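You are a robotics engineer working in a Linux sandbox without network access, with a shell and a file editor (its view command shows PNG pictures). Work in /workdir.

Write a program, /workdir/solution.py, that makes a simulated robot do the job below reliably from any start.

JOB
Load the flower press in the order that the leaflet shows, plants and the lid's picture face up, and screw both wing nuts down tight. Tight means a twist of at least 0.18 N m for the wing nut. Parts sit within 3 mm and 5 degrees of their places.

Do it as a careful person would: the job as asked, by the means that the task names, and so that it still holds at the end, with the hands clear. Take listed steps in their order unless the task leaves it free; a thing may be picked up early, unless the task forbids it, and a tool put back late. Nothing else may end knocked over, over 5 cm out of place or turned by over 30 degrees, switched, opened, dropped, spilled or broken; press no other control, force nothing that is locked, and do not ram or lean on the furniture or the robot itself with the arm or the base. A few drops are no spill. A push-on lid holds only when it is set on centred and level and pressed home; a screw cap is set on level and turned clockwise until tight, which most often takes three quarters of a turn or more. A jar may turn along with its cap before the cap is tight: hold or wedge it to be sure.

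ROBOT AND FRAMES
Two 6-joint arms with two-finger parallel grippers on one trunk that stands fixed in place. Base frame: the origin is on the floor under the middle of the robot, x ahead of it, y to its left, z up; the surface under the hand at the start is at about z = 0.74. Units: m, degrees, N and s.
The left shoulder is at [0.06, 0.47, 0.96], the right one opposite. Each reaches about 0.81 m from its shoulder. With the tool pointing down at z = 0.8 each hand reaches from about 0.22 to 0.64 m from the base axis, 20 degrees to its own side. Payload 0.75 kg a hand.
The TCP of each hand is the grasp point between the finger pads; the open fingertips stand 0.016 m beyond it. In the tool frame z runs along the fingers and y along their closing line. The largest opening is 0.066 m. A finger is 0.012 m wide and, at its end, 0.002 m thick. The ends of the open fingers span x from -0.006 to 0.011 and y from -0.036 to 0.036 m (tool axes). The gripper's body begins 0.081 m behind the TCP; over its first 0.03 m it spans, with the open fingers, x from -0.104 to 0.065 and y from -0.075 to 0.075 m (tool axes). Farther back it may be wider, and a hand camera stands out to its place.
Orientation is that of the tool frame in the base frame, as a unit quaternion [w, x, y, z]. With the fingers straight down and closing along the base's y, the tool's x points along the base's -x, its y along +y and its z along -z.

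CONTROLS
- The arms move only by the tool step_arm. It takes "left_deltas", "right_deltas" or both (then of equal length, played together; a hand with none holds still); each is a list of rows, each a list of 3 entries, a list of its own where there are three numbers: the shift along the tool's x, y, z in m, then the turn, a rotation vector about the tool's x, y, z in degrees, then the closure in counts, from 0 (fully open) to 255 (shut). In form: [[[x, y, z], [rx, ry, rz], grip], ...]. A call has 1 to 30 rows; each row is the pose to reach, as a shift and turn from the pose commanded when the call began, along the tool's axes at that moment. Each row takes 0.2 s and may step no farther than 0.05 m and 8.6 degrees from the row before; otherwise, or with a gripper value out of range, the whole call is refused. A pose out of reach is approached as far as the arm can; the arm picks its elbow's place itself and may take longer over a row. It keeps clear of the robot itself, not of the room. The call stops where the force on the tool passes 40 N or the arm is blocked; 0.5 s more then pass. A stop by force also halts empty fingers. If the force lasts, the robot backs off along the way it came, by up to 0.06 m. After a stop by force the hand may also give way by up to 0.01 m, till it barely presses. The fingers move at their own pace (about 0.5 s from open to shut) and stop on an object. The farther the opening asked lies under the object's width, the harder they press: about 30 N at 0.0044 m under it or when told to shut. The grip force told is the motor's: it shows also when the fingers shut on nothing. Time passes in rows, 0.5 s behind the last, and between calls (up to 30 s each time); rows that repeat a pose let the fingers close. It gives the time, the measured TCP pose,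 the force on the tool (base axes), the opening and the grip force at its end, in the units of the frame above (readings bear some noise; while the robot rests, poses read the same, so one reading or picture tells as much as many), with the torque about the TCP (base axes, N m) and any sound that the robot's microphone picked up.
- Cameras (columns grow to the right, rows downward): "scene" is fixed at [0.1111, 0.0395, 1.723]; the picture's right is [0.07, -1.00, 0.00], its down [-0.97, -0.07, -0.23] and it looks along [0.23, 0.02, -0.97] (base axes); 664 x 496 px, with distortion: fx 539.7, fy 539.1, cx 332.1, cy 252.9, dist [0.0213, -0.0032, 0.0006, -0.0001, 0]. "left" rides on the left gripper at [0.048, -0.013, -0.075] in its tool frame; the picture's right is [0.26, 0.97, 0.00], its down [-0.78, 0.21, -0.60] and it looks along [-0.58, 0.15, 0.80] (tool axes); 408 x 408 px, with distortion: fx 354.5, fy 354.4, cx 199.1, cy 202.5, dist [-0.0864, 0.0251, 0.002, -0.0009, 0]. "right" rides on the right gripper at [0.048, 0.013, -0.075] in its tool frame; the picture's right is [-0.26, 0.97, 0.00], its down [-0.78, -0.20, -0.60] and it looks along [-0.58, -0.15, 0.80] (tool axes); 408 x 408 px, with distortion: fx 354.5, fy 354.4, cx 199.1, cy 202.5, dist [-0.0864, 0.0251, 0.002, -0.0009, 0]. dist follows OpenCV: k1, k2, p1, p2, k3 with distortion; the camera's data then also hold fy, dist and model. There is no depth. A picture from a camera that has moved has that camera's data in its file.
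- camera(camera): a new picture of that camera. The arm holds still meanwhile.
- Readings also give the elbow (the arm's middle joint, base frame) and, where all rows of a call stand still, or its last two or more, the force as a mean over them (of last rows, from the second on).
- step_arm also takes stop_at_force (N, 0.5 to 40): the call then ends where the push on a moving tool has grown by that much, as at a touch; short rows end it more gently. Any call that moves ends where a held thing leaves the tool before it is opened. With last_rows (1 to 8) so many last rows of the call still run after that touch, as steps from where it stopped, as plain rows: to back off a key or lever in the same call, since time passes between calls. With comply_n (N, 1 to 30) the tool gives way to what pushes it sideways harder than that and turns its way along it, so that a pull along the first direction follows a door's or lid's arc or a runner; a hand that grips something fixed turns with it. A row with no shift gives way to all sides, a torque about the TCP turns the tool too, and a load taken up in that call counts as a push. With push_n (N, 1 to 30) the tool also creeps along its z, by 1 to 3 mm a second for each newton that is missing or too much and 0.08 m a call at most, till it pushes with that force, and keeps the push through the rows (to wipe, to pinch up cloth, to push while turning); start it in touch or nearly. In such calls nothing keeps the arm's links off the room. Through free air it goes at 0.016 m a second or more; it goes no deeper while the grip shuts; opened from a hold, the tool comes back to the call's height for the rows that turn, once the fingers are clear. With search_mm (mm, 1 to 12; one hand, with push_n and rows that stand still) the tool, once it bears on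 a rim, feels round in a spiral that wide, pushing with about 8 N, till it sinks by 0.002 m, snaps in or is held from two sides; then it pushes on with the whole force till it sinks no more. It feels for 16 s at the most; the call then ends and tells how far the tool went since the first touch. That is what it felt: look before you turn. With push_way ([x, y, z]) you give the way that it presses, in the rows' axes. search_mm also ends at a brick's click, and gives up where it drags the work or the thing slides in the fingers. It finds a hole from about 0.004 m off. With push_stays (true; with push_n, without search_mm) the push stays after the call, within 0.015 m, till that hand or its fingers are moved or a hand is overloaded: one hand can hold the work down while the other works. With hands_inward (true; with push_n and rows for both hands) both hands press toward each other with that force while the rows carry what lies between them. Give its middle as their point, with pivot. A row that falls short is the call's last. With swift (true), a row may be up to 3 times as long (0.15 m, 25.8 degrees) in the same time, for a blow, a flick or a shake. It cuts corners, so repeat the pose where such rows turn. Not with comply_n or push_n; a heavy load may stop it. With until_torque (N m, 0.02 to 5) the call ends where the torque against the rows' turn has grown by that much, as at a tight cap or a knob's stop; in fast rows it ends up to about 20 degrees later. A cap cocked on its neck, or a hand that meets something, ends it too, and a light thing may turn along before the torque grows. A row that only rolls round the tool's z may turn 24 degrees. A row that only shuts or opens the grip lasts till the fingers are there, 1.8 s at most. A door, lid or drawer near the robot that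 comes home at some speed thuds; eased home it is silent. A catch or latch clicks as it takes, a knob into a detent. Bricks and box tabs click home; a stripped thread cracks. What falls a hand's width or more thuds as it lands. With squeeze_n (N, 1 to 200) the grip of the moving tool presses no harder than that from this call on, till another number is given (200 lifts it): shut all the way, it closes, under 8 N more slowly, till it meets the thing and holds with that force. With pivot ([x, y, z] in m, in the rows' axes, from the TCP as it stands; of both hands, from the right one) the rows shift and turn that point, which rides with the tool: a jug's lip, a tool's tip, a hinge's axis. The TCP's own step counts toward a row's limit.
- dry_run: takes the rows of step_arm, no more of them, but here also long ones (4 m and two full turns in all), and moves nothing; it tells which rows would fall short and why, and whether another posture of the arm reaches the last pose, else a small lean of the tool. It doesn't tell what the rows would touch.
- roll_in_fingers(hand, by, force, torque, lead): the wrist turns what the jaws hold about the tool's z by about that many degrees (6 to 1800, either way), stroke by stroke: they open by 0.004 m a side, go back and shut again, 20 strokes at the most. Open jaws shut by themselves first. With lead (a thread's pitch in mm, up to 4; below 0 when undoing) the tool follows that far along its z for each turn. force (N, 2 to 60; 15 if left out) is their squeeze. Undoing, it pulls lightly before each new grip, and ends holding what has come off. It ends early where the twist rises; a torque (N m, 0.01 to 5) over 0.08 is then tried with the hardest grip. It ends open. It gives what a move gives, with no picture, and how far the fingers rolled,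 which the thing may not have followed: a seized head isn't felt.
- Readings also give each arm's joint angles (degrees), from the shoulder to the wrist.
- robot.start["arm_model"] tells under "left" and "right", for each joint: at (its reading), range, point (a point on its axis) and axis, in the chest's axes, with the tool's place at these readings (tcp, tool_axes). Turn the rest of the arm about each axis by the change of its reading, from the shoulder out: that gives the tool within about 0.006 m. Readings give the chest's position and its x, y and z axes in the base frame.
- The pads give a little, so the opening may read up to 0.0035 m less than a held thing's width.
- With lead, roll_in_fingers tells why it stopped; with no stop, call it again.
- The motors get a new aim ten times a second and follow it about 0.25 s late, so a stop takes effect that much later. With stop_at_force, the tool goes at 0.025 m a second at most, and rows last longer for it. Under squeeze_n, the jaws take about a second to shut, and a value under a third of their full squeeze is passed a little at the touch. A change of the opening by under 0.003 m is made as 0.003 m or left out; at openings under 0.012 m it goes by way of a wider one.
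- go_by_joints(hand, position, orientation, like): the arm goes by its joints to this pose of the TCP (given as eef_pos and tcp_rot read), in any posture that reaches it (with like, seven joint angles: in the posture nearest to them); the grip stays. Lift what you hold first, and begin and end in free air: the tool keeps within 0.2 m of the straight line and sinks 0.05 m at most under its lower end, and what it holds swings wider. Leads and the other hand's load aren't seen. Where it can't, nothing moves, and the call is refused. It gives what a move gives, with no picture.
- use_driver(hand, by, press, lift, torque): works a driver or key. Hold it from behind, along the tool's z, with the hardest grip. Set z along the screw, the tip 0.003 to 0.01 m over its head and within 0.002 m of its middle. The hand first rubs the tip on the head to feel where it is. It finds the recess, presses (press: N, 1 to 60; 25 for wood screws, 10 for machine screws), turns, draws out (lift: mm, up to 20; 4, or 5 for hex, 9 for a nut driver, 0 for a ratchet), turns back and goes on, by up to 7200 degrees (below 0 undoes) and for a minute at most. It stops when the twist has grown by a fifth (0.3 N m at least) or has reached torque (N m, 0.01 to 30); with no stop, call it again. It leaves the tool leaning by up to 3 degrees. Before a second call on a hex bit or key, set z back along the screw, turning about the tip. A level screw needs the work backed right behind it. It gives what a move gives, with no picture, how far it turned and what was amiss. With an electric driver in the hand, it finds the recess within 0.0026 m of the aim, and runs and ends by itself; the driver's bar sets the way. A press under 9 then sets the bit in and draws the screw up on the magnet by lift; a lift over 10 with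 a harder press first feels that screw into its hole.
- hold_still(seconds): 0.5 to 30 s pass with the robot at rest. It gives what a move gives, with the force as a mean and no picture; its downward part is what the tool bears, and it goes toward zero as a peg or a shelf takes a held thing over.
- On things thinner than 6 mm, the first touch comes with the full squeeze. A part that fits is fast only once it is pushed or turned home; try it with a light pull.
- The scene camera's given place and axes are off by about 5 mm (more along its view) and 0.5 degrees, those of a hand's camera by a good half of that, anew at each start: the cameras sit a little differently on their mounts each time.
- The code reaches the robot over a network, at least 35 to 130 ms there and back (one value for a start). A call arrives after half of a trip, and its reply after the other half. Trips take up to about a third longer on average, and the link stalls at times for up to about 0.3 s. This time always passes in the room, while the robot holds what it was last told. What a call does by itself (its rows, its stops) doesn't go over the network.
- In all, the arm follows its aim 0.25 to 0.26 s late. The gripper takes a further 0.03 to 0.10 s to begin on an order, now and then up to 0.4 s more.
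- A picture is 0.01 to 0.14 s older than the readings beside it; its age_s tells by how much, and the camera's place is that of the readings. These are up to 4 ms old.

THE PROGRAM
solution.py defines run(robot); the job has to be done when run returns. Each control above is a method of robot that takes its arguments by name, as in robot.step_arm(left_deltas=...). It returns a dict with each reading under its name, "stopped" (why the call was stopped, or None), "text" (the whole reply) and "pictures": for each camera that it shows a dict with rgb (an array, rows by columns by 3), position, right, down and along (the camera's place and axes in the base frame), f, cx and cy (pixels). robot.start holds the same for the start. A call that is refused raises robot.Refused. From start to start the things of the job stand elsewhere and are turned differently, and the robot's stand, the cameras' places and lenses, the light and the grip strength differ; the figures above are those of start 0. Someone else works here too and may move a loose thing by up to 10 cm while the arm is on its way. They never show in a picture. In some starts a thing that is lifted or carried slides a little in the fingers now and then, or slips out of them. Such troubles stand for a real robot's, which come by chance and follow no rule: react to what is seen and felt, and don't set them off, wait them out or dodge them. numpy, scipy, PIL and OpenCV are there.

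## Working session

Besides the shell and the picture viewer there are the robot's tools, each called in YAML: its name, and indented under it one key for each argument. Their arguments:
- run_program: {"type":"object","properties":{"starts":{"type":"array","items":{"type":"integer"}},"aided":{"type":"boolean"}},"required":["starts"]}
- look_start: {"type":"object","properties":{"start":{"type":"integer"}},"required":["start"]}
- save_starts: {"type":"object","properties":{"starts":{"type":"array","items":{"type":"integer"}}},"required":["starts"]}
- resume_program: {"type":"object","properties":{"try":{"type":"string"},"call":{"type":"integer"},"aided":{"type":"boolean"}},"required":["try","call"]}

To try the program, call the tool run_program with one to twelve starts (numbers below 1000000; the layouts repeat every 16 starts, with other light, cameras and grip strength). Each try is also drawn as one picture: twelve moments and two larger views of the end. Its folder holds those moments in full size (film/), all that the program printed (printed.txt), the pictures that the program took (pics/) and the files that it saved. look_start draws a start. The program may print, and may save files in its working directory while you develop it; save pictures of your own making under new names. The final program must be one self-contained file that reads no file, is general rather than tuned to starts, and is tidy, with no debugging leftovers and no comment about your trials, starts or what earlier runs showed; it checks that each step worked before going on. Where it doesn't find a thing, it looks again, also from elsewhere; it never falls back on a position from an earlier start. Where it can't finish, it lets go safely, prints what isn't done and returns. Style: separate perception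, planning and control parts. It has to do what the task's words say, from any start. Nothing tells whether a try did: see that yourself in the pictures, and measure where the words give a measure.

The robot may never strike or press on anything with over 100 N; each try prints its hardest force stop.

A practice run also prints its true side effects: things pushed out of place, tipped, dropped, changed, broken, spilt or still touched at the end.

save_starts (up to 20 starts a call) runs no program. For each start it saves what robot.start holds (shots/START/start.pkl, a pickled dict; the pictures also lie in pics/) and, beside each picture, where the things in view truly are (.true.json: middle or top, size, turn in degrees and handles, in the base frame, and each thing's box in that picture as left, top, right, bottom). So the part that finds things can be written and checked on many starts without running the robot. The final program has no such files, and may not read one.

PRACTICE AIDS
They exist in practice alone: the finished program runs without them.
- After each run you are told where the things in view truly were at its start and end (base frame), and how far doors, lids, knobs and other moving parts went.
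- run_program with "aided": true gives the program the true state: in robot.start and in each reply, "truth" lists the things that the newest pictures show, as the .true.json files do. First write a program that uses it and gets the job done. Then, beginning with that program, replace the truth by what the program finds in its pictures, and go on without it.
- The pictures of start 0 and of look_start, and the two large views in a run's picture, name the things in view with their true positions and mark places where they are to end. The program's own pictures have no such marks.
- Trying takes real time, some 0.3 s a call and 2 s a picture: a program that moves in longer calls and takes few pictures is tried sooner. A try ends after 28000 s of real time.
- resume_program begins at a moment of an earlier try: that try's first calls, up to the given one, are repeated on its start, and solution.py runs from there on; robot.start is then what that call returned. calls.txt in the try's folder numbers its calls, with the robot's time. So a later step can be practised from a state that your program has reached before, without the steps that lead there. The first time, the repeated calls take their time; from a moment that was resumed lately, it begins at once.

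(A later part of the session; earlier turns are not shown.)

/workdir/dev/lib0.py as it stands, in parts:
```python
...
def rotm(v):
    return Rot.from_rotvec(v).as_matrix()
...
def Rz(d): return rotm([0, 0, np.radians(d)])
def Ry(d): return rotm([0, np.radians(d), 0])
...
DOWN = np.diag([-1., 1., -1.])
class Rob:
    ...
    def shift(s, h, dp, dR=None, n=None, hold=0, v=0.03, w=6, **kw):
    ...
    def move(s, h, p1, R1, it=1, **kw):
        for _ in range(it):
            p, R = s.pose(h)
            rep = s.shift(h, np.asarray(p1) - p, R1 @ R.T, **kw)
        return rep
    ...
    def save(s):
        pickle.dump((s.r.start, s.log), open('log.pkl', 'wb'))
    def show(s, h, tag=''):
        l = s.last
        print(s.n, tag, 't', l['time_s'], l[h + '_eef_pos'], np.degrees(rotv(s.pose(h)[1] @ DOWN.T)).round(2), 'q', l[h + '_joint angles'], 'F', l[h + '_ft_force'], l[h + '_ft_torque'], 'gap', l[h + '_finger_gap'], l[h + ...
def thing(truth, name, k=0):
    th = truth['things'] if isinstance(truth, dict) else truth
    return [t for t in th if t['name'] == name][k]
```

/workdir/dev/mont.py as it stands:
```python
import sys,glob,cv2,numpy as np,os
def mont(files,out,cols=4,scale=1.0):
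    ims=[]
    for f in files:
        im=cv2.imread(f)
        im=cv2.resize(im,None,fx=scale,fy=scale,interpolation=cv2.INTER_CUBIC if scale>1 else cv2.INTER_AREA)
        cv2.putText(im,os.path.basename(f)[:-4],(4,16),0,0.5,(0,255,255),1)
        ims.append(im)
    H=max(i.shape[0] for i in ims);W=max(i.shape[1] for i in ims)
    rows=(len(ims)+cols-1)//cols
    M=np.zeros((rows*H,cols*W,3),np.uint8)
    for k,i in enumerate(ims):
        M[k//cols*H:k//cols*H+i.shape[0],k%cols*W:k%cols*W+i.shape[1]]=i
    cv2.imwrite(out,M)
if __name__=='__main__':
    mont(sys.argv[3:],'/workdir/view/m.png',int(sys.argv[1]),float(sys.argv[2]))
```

View /workdir/view/m.png

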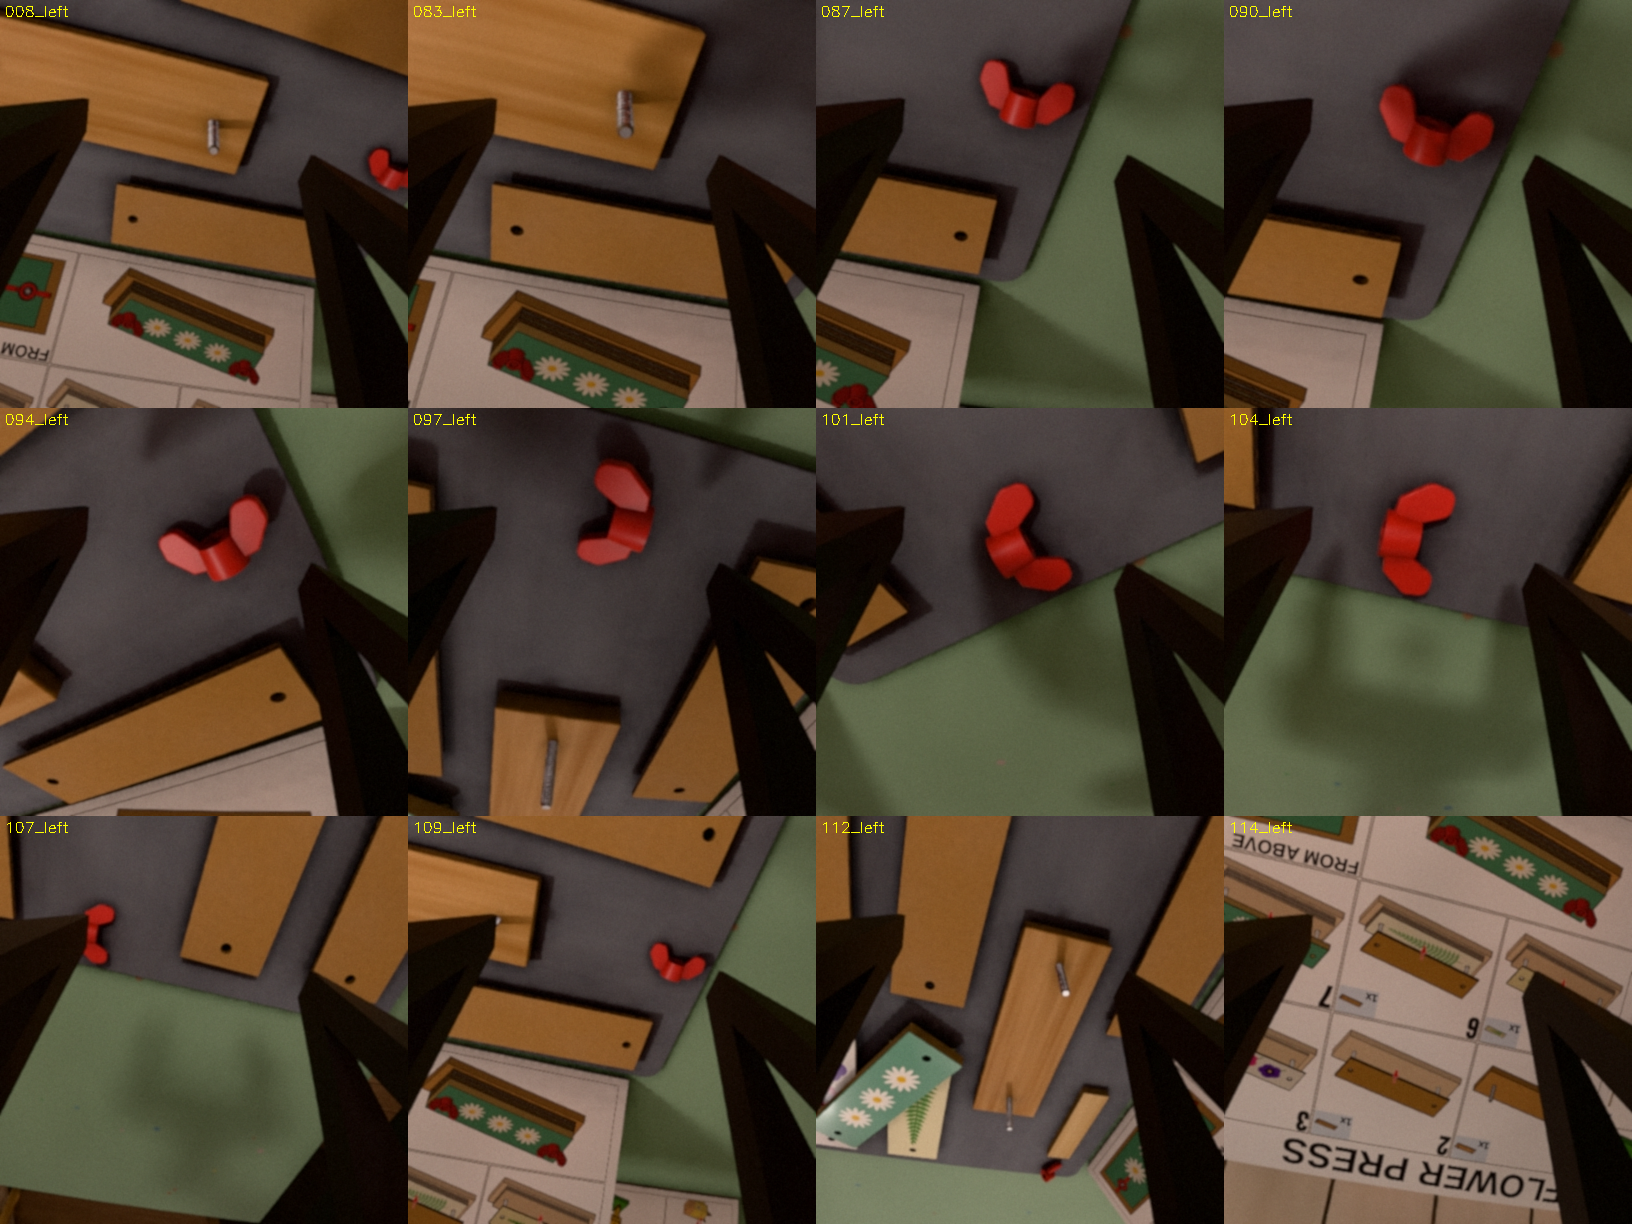

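```bash
cd /workdir/runs/003_start0/pics; python3 -c "
import cv2,numpy as np
L=[('090',(212,125)),('094',(215,130)),('097',(210,103)),('101',(210,128)),('104',(192,130)),('083',(215,115)),('097',(140,345)),('083',(110,230))]
ims=[]
for n,(x,y) in L:
    im=cv2.imread(n+'_left.png')
    c=cv2.getRectSubPix(im,(134,134),(x,y))
    c=cv2.resize(c,None,fx=3,fy=3,interpolation=cv2.INTER_CUBIC)
    ims.append((255*(c/255.)**0.7).astype(np.uint8))
cv2.imwrite('/workdir/view/a.png',np.vstack([np.hstack(ims[:4]),np.hstack(ims[4:])]))
"; python3 ../../../dev/mont.py 4 1 116*g 121*g 125*g 130*g
```

```text
(no output)
```

View /workdir/view/a.png

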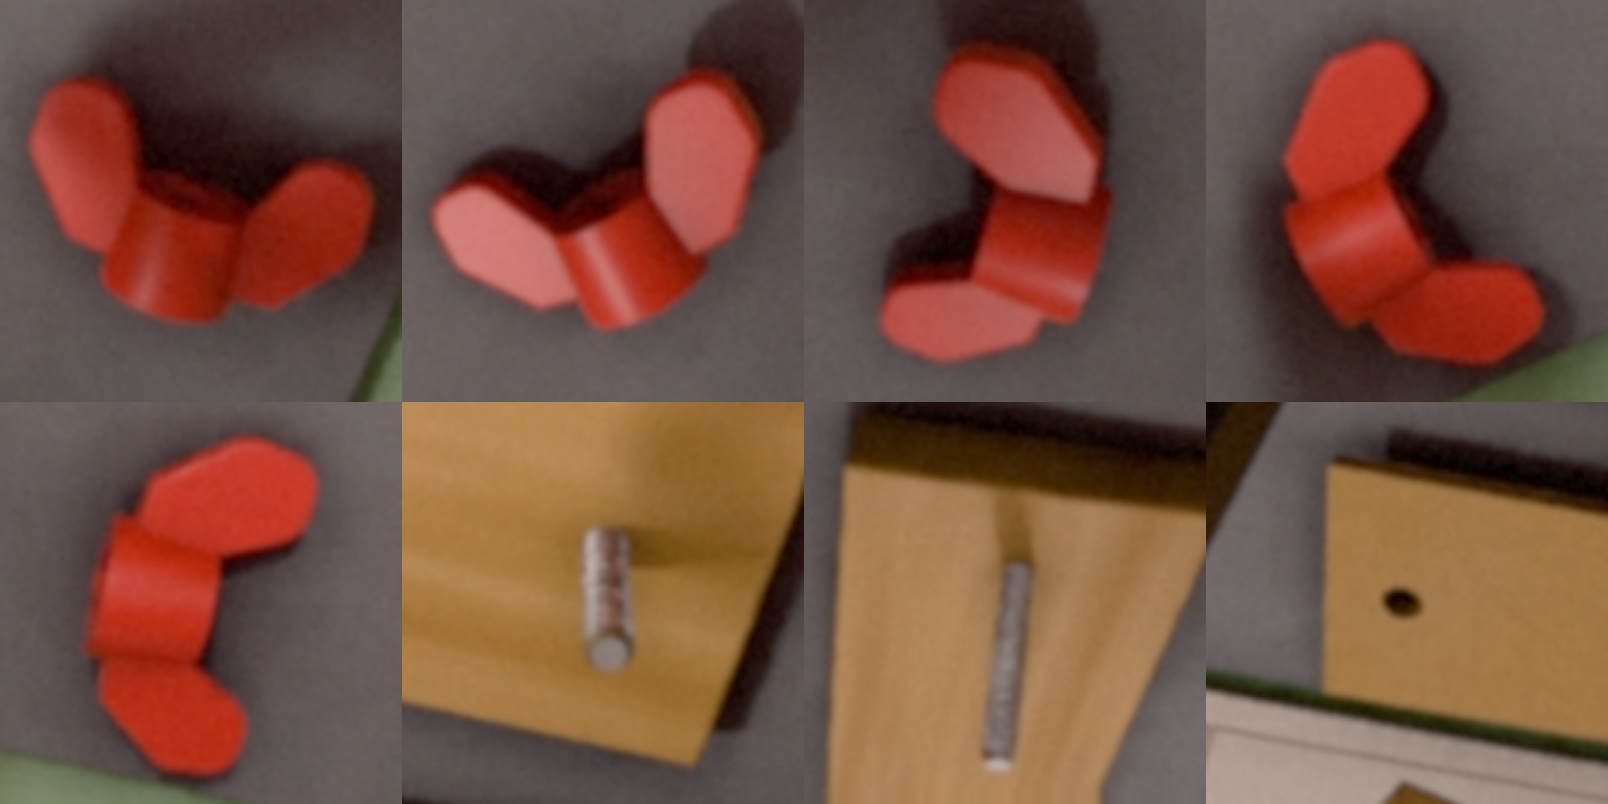

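View /workdir/view/m.png

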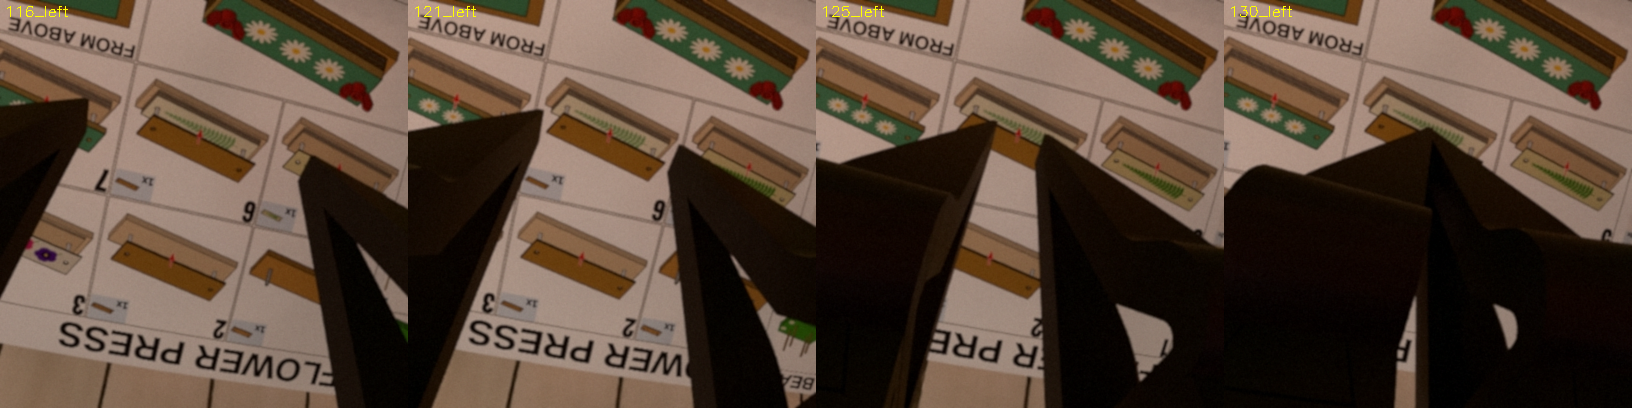

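View /workdir/runs/003_start0/film.png

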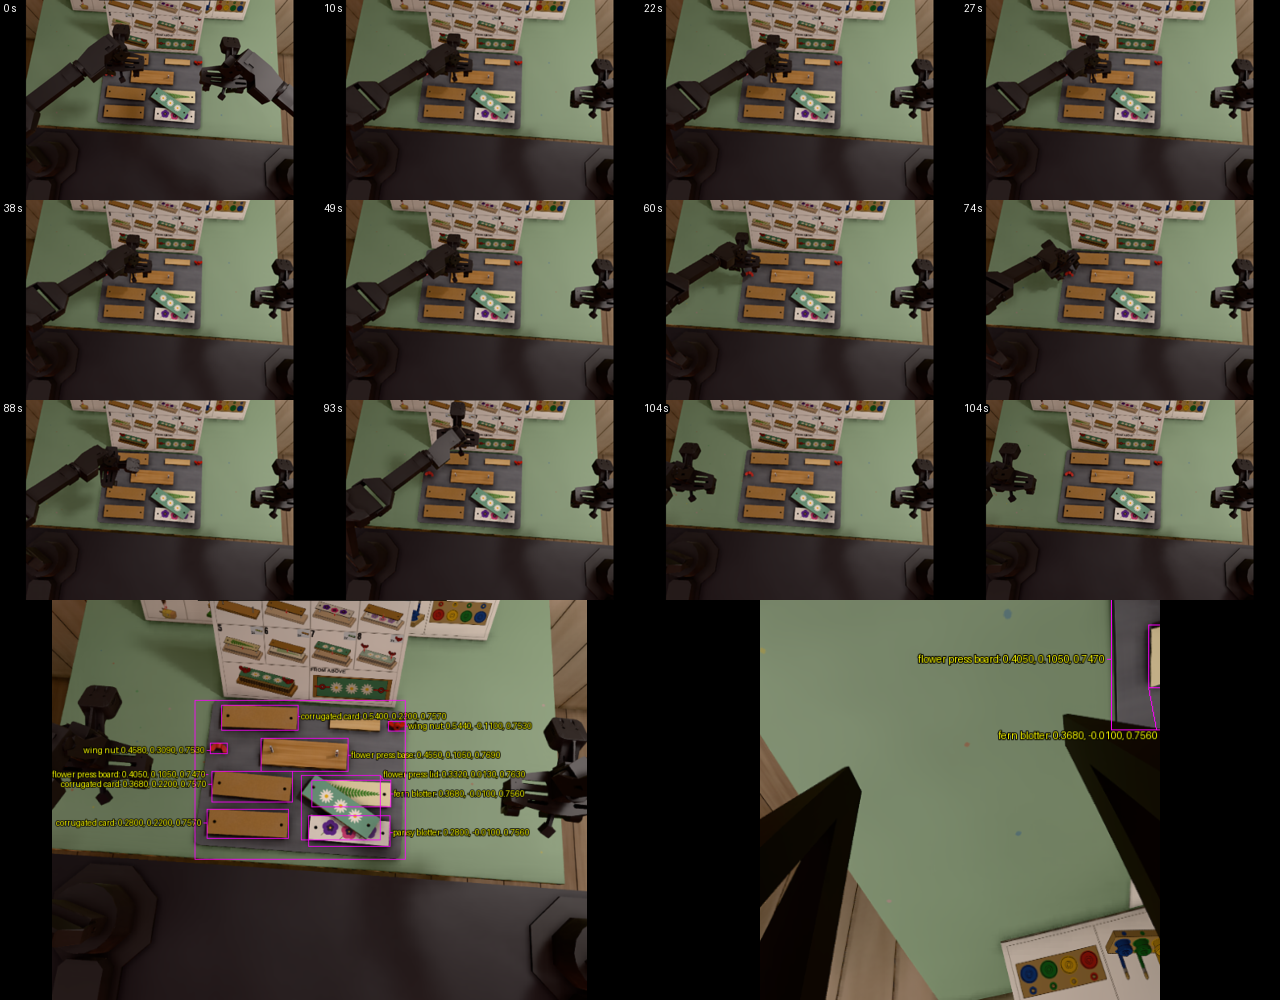

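```bash
cd /workdir; cat > dev/e2.py <<'EOF'
def run(robot):
    b = Rob(robot)
    try:
        main(b)
    finally:
        b.save()
def look_pose(h, target, az, el, dist):
    # tool pose whose camera looks at target (upper-middle of picture) from azimuth az, elevation el
    tilt = (90 - el) - 26
    R = Rz(az) @ Ry(-tilt) @ DOWN
    d = Rz(az) @ np.array([np.cos(np.radians(el)), 0, -np.sin(np.radians(el))])
    cam = np.asarray(target) - dist * d
    return cam - R @ np.array([0.048, -0.013 if h == 'left' else 0.013, -0.075]), R
def main(b):
    base = np.array(thing(b.r.start['truth'], 'flower press base')['centre'])
    b.move('right', [0.25, -0.38, 1.0], DOWN)
    b.move('left', [0.25, 0.45, 1.0], DOWN)
    b.cam('scene')
    h = 'right'
    for az, el, dist, off in [(50, 45, .3, 0), (50, 40, .25, 0), (30, 45, .28, 0), (70, 45, .28, 0), (50, 60, .3, 0), (50, 30, .3, 0), (20, 64, .3, -.1), (90, 64, .25, -.1), (-20, 64, .25, -.15), (50, 45, .3, 0)]:
        p, R = look_pose(h, base + [off / 2, off, 0], az, el, dist)
        b.move(h, p, R, it=2); b.show(h); b.cam(h)
    b.move('right', [0.25, -0.38, 1.0], DOWN)
    h = 'left'
    for az, el, dist, off in [(-40, 45, .3, 0), (-40, 40, .25, 0), (-10, 45, .28, 0), (-70, 45, .28, 0), (-90, 64, .3, 0), (-90, 30, .25, 0), (0, 64, .3, .1), (60, 64, .25, .1), (-130, 64, .25, .1), (-40, 45, .3, 0)]:
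        p, R = look_pose(h, base + [-off / 2, off, 0], az, el, dist)
        b.move(h, p, R, it=2); b.show(h); b.cam(h)
    for ax in range(3):
        for sg in [1] * 4 + [-1] * 7 + [1] * 3:
            d = np.zeros(3); d[ax] = 0.003 * sg
            b.shift(h, d); b.cam(h)
    for ax in range(3):
        for sg in [1] * 3 + [-1] * 5 + [1] * 2:
            d = np.zeros(3); d[ax] = np.radians(1.0) * sg
            b.shift(h, [0, 0, 0], rotm(d)); b.cam(h)
EOF
cat dev/lib0.py dev/e2.py > solution.py
```

```text
(no output)
```

run_program:
  starts: [3,10]
  aided: true

```text
start 3: the program ran to its end; ended at 137 s after 208 calls; force stops 0; side effects: none; picture: runs/004_start3/film.png
truly, at the start (base frame, m): flower press base middle [0.455, 0.105, 0.769], turned -90.0 degrees; corrugated card middle [0.28, 0.22, 0.757], turned -89.0 degrees; pansy blotter middle [0.28, -0.01, 0.756], turned -91.0 degrees; corrugated card middle [0.368, 0.22, 0.757], turned -91.0 degrees; fern blotter middle [0.368, -0.01, 0.756], turned -89.0 degrees; corrugated card middle [0.54, 0.22, 0.757], turned -89.0 degrees; flower press lid middle [0.54, -0.01, 0.761], turned -91.0 degrees; wing nut middle [0.36, 0.347, 0.747], turned 72.0 degrees; wing nut middle [0.452, -0.123, 0.753], turned 6.0 degrees; flower press board middle [0.405, 0.105, 0.747], turned -90.0 degrees; flower press leaflet middle [0.69, 0.105, 0.873], turned -90.0 degrees
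truly, at the end (base frame, m): flower press base middle [0.455, 0.105, 0.769], turned -90.0 degrees; corrugated card middle [0.28, 0.22, 0.757], turned -89.0 degrees; pansy blotter middle [0.28, -0.01, 0.756], turned -91.0 degrees; corrugated card middle [0.368, 0.22, 0.757], turned -91.0 degrees; fern blotter middle [0.368, -0.01, 0.756], turned -89.0 degrees; corrugated card middle [0.54, 0.22, 0.757], turned -89.0 degrees; flower press lid middle [0.54, -0.01, 0.761], turned -91.0 degrees; wing nut middle [0.36, 0.347, 0.747], turned 72.0 degrees; wing nut middle [0.452, -0.123, 0.753], turned 6.0 degrees; flower press board middle [0.405, 0.105, 0.747], turned -90.0 degrees; flower press leaflet middle [0.69, 0.105, 0.873], turned -90.0 degrees
.5, 0.0, 15.3, -0.2, 99.9, 1.1] F [-1.1, -2.4, 0.4] [0.06, -0.02, 0.06] gap 0.066 0.1 None
20  t 21.4 [0.3483, -0.04, 0.8844] [ 15.   -32.29  48.25] q [57.9, 20.3, 0.0, 104.7, -12.6, 21.4, 18.4] F [2.0, 3.1, -1.3] [-0.06, 0.05, -0.04] gap 0.066 0.1 None
23  t 24.4 [0.331, -0.036, 0.9639] [ 0.12  0.23 19.92] q [57.9, 32.7, 0.0, 60.4, 0.2, 87.0, 38.0] F [-2.2, -4.2, -0.7] [-0.01, -0.01, 0.02] gap 0.066 0.1 None
26  t 28.2 [0.4188, -0.0553, 0.9189] [ 0.38  0.13 90.  ] q [49.0, 43.2, 0.0, 50.5, 0.3, 86.4, -41.1] F [-4.6, -4.7, -1.0] [0.0, -0.03, 0.0] gap 0.066 0.1 None
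29  t 33.3 [0.3167, -0.0409, 0.9139] [ -1.38   0.   -20.03] q [59.2, 32.6, 0.0, 70.2, -0.4, 78.4, 79.3] F [0.8, 0.2, -2.1] [0.04, -0.03, 0.02] gap 0.066 0.2 None
32  t 37.3 [0.3719, -0.0112, 0.926] [  8.68 -17.83  49.58] q [56.5, 29.5, 0.0, 75.4, -2.2, 56.1, 7.3] F [2.2, 3.5, -1.1] [-0.01, 0.03, -0.06] gap 0.066 0.1 None
36  t 44.2 [0.3538, 0.2065, 0.9255] [ -6.58 -18.09 -40.06] q [42.2, 1.4, 0.0, 117.2, -0.9, 42.6, 2.2] F [-1.6, 2.1, -0.3] [0.02, 0.02, 0.06] gap 0.066 0.1 None
39  t 45.9 [0.3745, 0.189, 0.88] [ -8.48 -23.32 -39.33] q [42.2, 8.6, 0.0, 119.6, -2.1, 27.6, 4.0] F [0.4, 0.2, 1.2] [0.03, 0.02, -0.03] gap 0.066 0.1 None
42  t 48.6 [0.3319, 0.1414, 0.9108] [ -1.38 -19.01  -9.79] q [56.9, 11.1, 0.0, 107.4, -18.4, 49.8, 57.5] F [-1.9, 1.5, 0.3] [0.03, 0.01, 0.02] gap 0.066 0.0 None
45  t 52.2 [0.4225, 0.2293, 0.9109] [-11.9  -16.19 -69.68] q [27.7, 12.2, 0.0, 105.8, 17.0, 49.6, -52.3] F [-2.2, 0.9, -1.2] [0.01, -0.02, 0.03] gap 0.066 0.1 None
48  t 54.8 [0.4718, 0.1887, 0.9646] [  0.13  -0.13 -90.16] q [34.4, 29.5, 0.0, 65.7, -0.1, 84.6, -55.8] F [0.4, -0.4, -0.6] [0.04, -0.03, 0.02] gap 0.066 0.1 None
51  t 57.3 [0.4665, 0.237, 0.8583] [-27.08 -26.82 -87.29] q [16.4, 26.0, 0.0, 100.9, 43.8, 51.7, -101.5] F [-1.0, -0.7, 0.8] [-0.01, 0.02, -0.02] gap 0.066 0.0 None
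54  t 62.2 [0.321, 0.219, 0.9617] [0.23 0.11 0.11] q [43.9, 3.5, 0.0, 104.8, -0.1, 71.8, 44.0] F [0.4, 0.5, -1.0] [0.01, -0.02, -0.02] gap 0.066 0.1 None
57  t 65.6 [0.3647, 0.1545, 0.9225] [-0.84 -0.24 60.1 ] q [46.0, 18.9, 0.0, 91.0, 0.1, 69.3, 106.0] F [-0.5, 0.6, 0.7] [0.04, 0.05, 0.02] gap 0.066 0.1 None
60  t 69.9 [0.4035, 0.1983, 0.9172] [  0.29  -0.29 134.97] q [38.4, 19.8, 0.0, 90.8, -0.1, 69.6, 173.3] F [-1.2, 1.7, -0.3] [0.0, -0.04, -0.31] gap 0.066 0.1 None
63  t 77.3 [0.3545, 0.2053, 0.9263] [ -6.81 -18.44 -39.46] q [42.3, 1.4, 0.0, 117.2, -1.1, 42.2, 3.1] F [1.8, -1.9, -0.2] [0.01, -0.06, 0.03] gap 0.066 0.0 None

start 10: the program ran to its end; ended at 146 s after 208 calls; force stops 0; side effects: none; picture: runs/004_start10/film.png
truly, at the start (base frame, m): flower press base middle [0.455, 0.105, 0.769], turned -90.0 degrees; corrugated card middle [0.28, 0.22, 0.757], turned -89.0 degrees; pansy blotter middle [0.28, -0.01, 0.756], turned -91.0 degrees; corrugated card middle [0.368, 0.22, 0.757], turned -91.0 degrees; fern blotter middle [0.368, -0.01, 0.756], turned -89.0 degrees; corrugated card middle [0.54, 0.22, 0.757], turned -89.0 degrees; flower press lid middle [0.54, -0.01, 0.761], turned -91.0 degrees; wing nut middle [0.468, 0.3, 0.753], turned -134.0 degrees; wing nut middle [0.369, -0.138, 0.747], turned 134.0 degrees; flower press board middle [0.405, 0.105, 0.747], turned -90.0 degrees; flower press leaflet middle [0.69, 0.105, 0.873], turned -90.0 degrees
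truly, at the end (base frame, m): flower press base middle [0.455, 0.105, 0.769], turned -90.0 degrees; corrugated card middle [0.28, 0.22, 0.757], turned -89.0 degrees; pansy blotter middle [0.28, -0.01, 0.756], turned -91.0 degrees; corrugated card middle [0.368, 0.22, 0.757], turned -91.0 degrees; fern blotter middle [0.368, -0.01, 0.756], turned -89.0 degrees; corrugated card middle [0.54, 0.22, 0.757], turned -89.0 degrees; flower press lid middle [0.54, -0.01, 0.761], turned -91.0 degrees; wing nut middle [0.468, 0.3, 0.753], turned -134.0 degrees; wing nut middle [0.369, -0.138, 0.747], turned 134.0 degrees; flower press board middle [0.405, 0.105, 0.747], turned -90.0 degrees; flower press leaflet middle [0.69, 0.105, 0.873], turned -90.0 degrees
0.0, 16.2, 0.1, 99.2, 0.6] F [-2.1, -3.1, -0.2] [0.03, 0.02, 0.01] gap 0.066 0.0 None
20  t 21.9 [0.3502, -0.0401, 0.8829] [ 14.64 -32.17  48.38] q [57.8, 20.6, 0.0, 104.4, -12.9, 21.5, 18.5] F [1.9, 2.2, -1.5] [-0.05, 0.03, 0.0] gap 0.066 0.1 None
23  t 25.1 [0.3316, -0.0362, 0.9636] [-0.12  0.23 20.15] q [57.9, 33.0, 0.0, 60.0, 0.2, 87.3, 37.8] F [-2.7, -3.5, -1.3] [0.05, -0.04, 0.03] gap 0.066 0.1 None
26  t 29.1 [0.4189, -0.0569, 0.9185] [ 0.    0.25 89.84] q [49.0, 43.2, 0.0, 50.6, 0.0, 86.5, -40.9] F [-1.8, -2.3, 0.1] [-0.04, 0.0, -0.05] gap 0.066 0.0 None
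29  t 34.6 [0.3183, -0.0392, 0.9153] [ -0.46   0.23 -20.39] q [59.1, 32.5, 0.0, 70.3, 0.0, 77.7, 79.4] F [1.0, 1.1, -1.5] [0.04, -0.08, 0.05] gap 0.066 0.0 None
32  t 38.7 [0.3734, -0.0115, 0.9257] [  8.43 -18.06  49.42] q [56.3, 29.5, 0.0, 75.4, -2.4, 55.8, 7.3] F [3.3, 4.0, 0.3] [-0.02, 0.08, -0.06] gap 0.066 0.0 None
36  t 45.6 [0.3544, 0.2065, 0.9257] [ -6.58 -18.09 -39.7 ] q [42.2, 1.5, 0.0, 117.2, -1.0, 42.5, 2.6] F [-1.8, 1.1, -0.4] [0.04, 0.02, 0.0] gap 0.066 0.0 None
39  t 47.5 [0.3722, 0.1886, 0.8795] [ -8.72 -23.21 -39.7 ] q [42.4, 8.5, 0.0, 119.9, -1.4, 27.4, 3.1] F [0.1, -0.5, 1.0] [0.0, 0.03, 0.01] gap 0.066 0.0 None
42  t 50.3 [0.3316, 0.1411, 0.9103] [ -1.5  -19.14  -9.57] q [57.0, 11.2, 0.0, 107.5, -18.6, 49.8, 57.9] F [-0.7, 2.7, 0.3] [0.01, 0.02, -0.02] gap 0.066 0.0 None
45  t 54.2 [0.4235, 0.2278, 0.9122] [-11.64 -16.79 -69.49] q [27.9, 12.0, 0.0, 105.8, 16.9, 48.9, -52.0] F [-1.1, 1.1, 1.1] [-0.01, 0.03, 0.02] gap 0.066 0.1 None
48  t 56.7 [0.4692, 0.1893, 0.9633] [  0.13   0.13 -90.  ] q [34.5, 29.1, 0.0, 66.7, -0.2, 84.3, -55.5] F [-3.2, 1.9, -0.3] [-0.02, -0.01, -0.01] gap 0.066 0.1 None
51  t 59.4 [0.4665, 0.2387, 0.8582] [-27.07 -26.94 -87.28] q [16.2, 25.9, 0.0, 101.2, 44.0, 51.5, -101.8] F [0.7, 0.4, 1.2] [0.03, 0.05, -0.04] gap 0.066 0.1 None
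54  t 64.1 [0.3211, 0.2186, 0.9628] [0.23 0.11 0.11] q [43.9, 3.6, 0.0, 104.5, -0.1, 72.2, 44.0] F [-0.3, 0.2, -1.2] [-0.04, -0.02, -0.01] gap 0.066 0.1 None
57  t 67.6 [0.3654, 0.1562, 0.9218] [-0.6  -0.36 60.1 ] q [45.8, 19.0, 0.0, 91.0, -0.1, 69.4, 106.0] F [-0.4, 0.0, 1.0] [0.05, 0.01, -0.06] gap 0.066 0.0 None
60  t 71.9 [0.4034, 0.197, 0.9181] [  0.29   0.59 136.93] q [38.3, 19.8, 0.0, 90.5, 0.5, 69.8, 174.9] F [-1.6, 1.3, -0.4] [0.07, -0.03, -0.05] gap 0.066 0.0 None
63  t 79.5 [0.3545, 0.2063, 0.9246] [ -6.46 -18.33 -39.95] q [42.2, 1.5, 0.0, 117.4, -1.2, 42.1, 2.6] F [1.6, -2.7, 0.3] [0.03, 0.01, 0.03] gap 0.066 0.0 None
```

```bash
cd /workdir; ls runs; cd runs/*_start3/pics; python3 ../../../dev/mont.py 5 0.8 $(ls *right.png | tail -n +2 | head -10) $(ls *left.png | tail -n +2 | head -10)
```

```text
002_start2
003_start0
004_start10
004_start3
```

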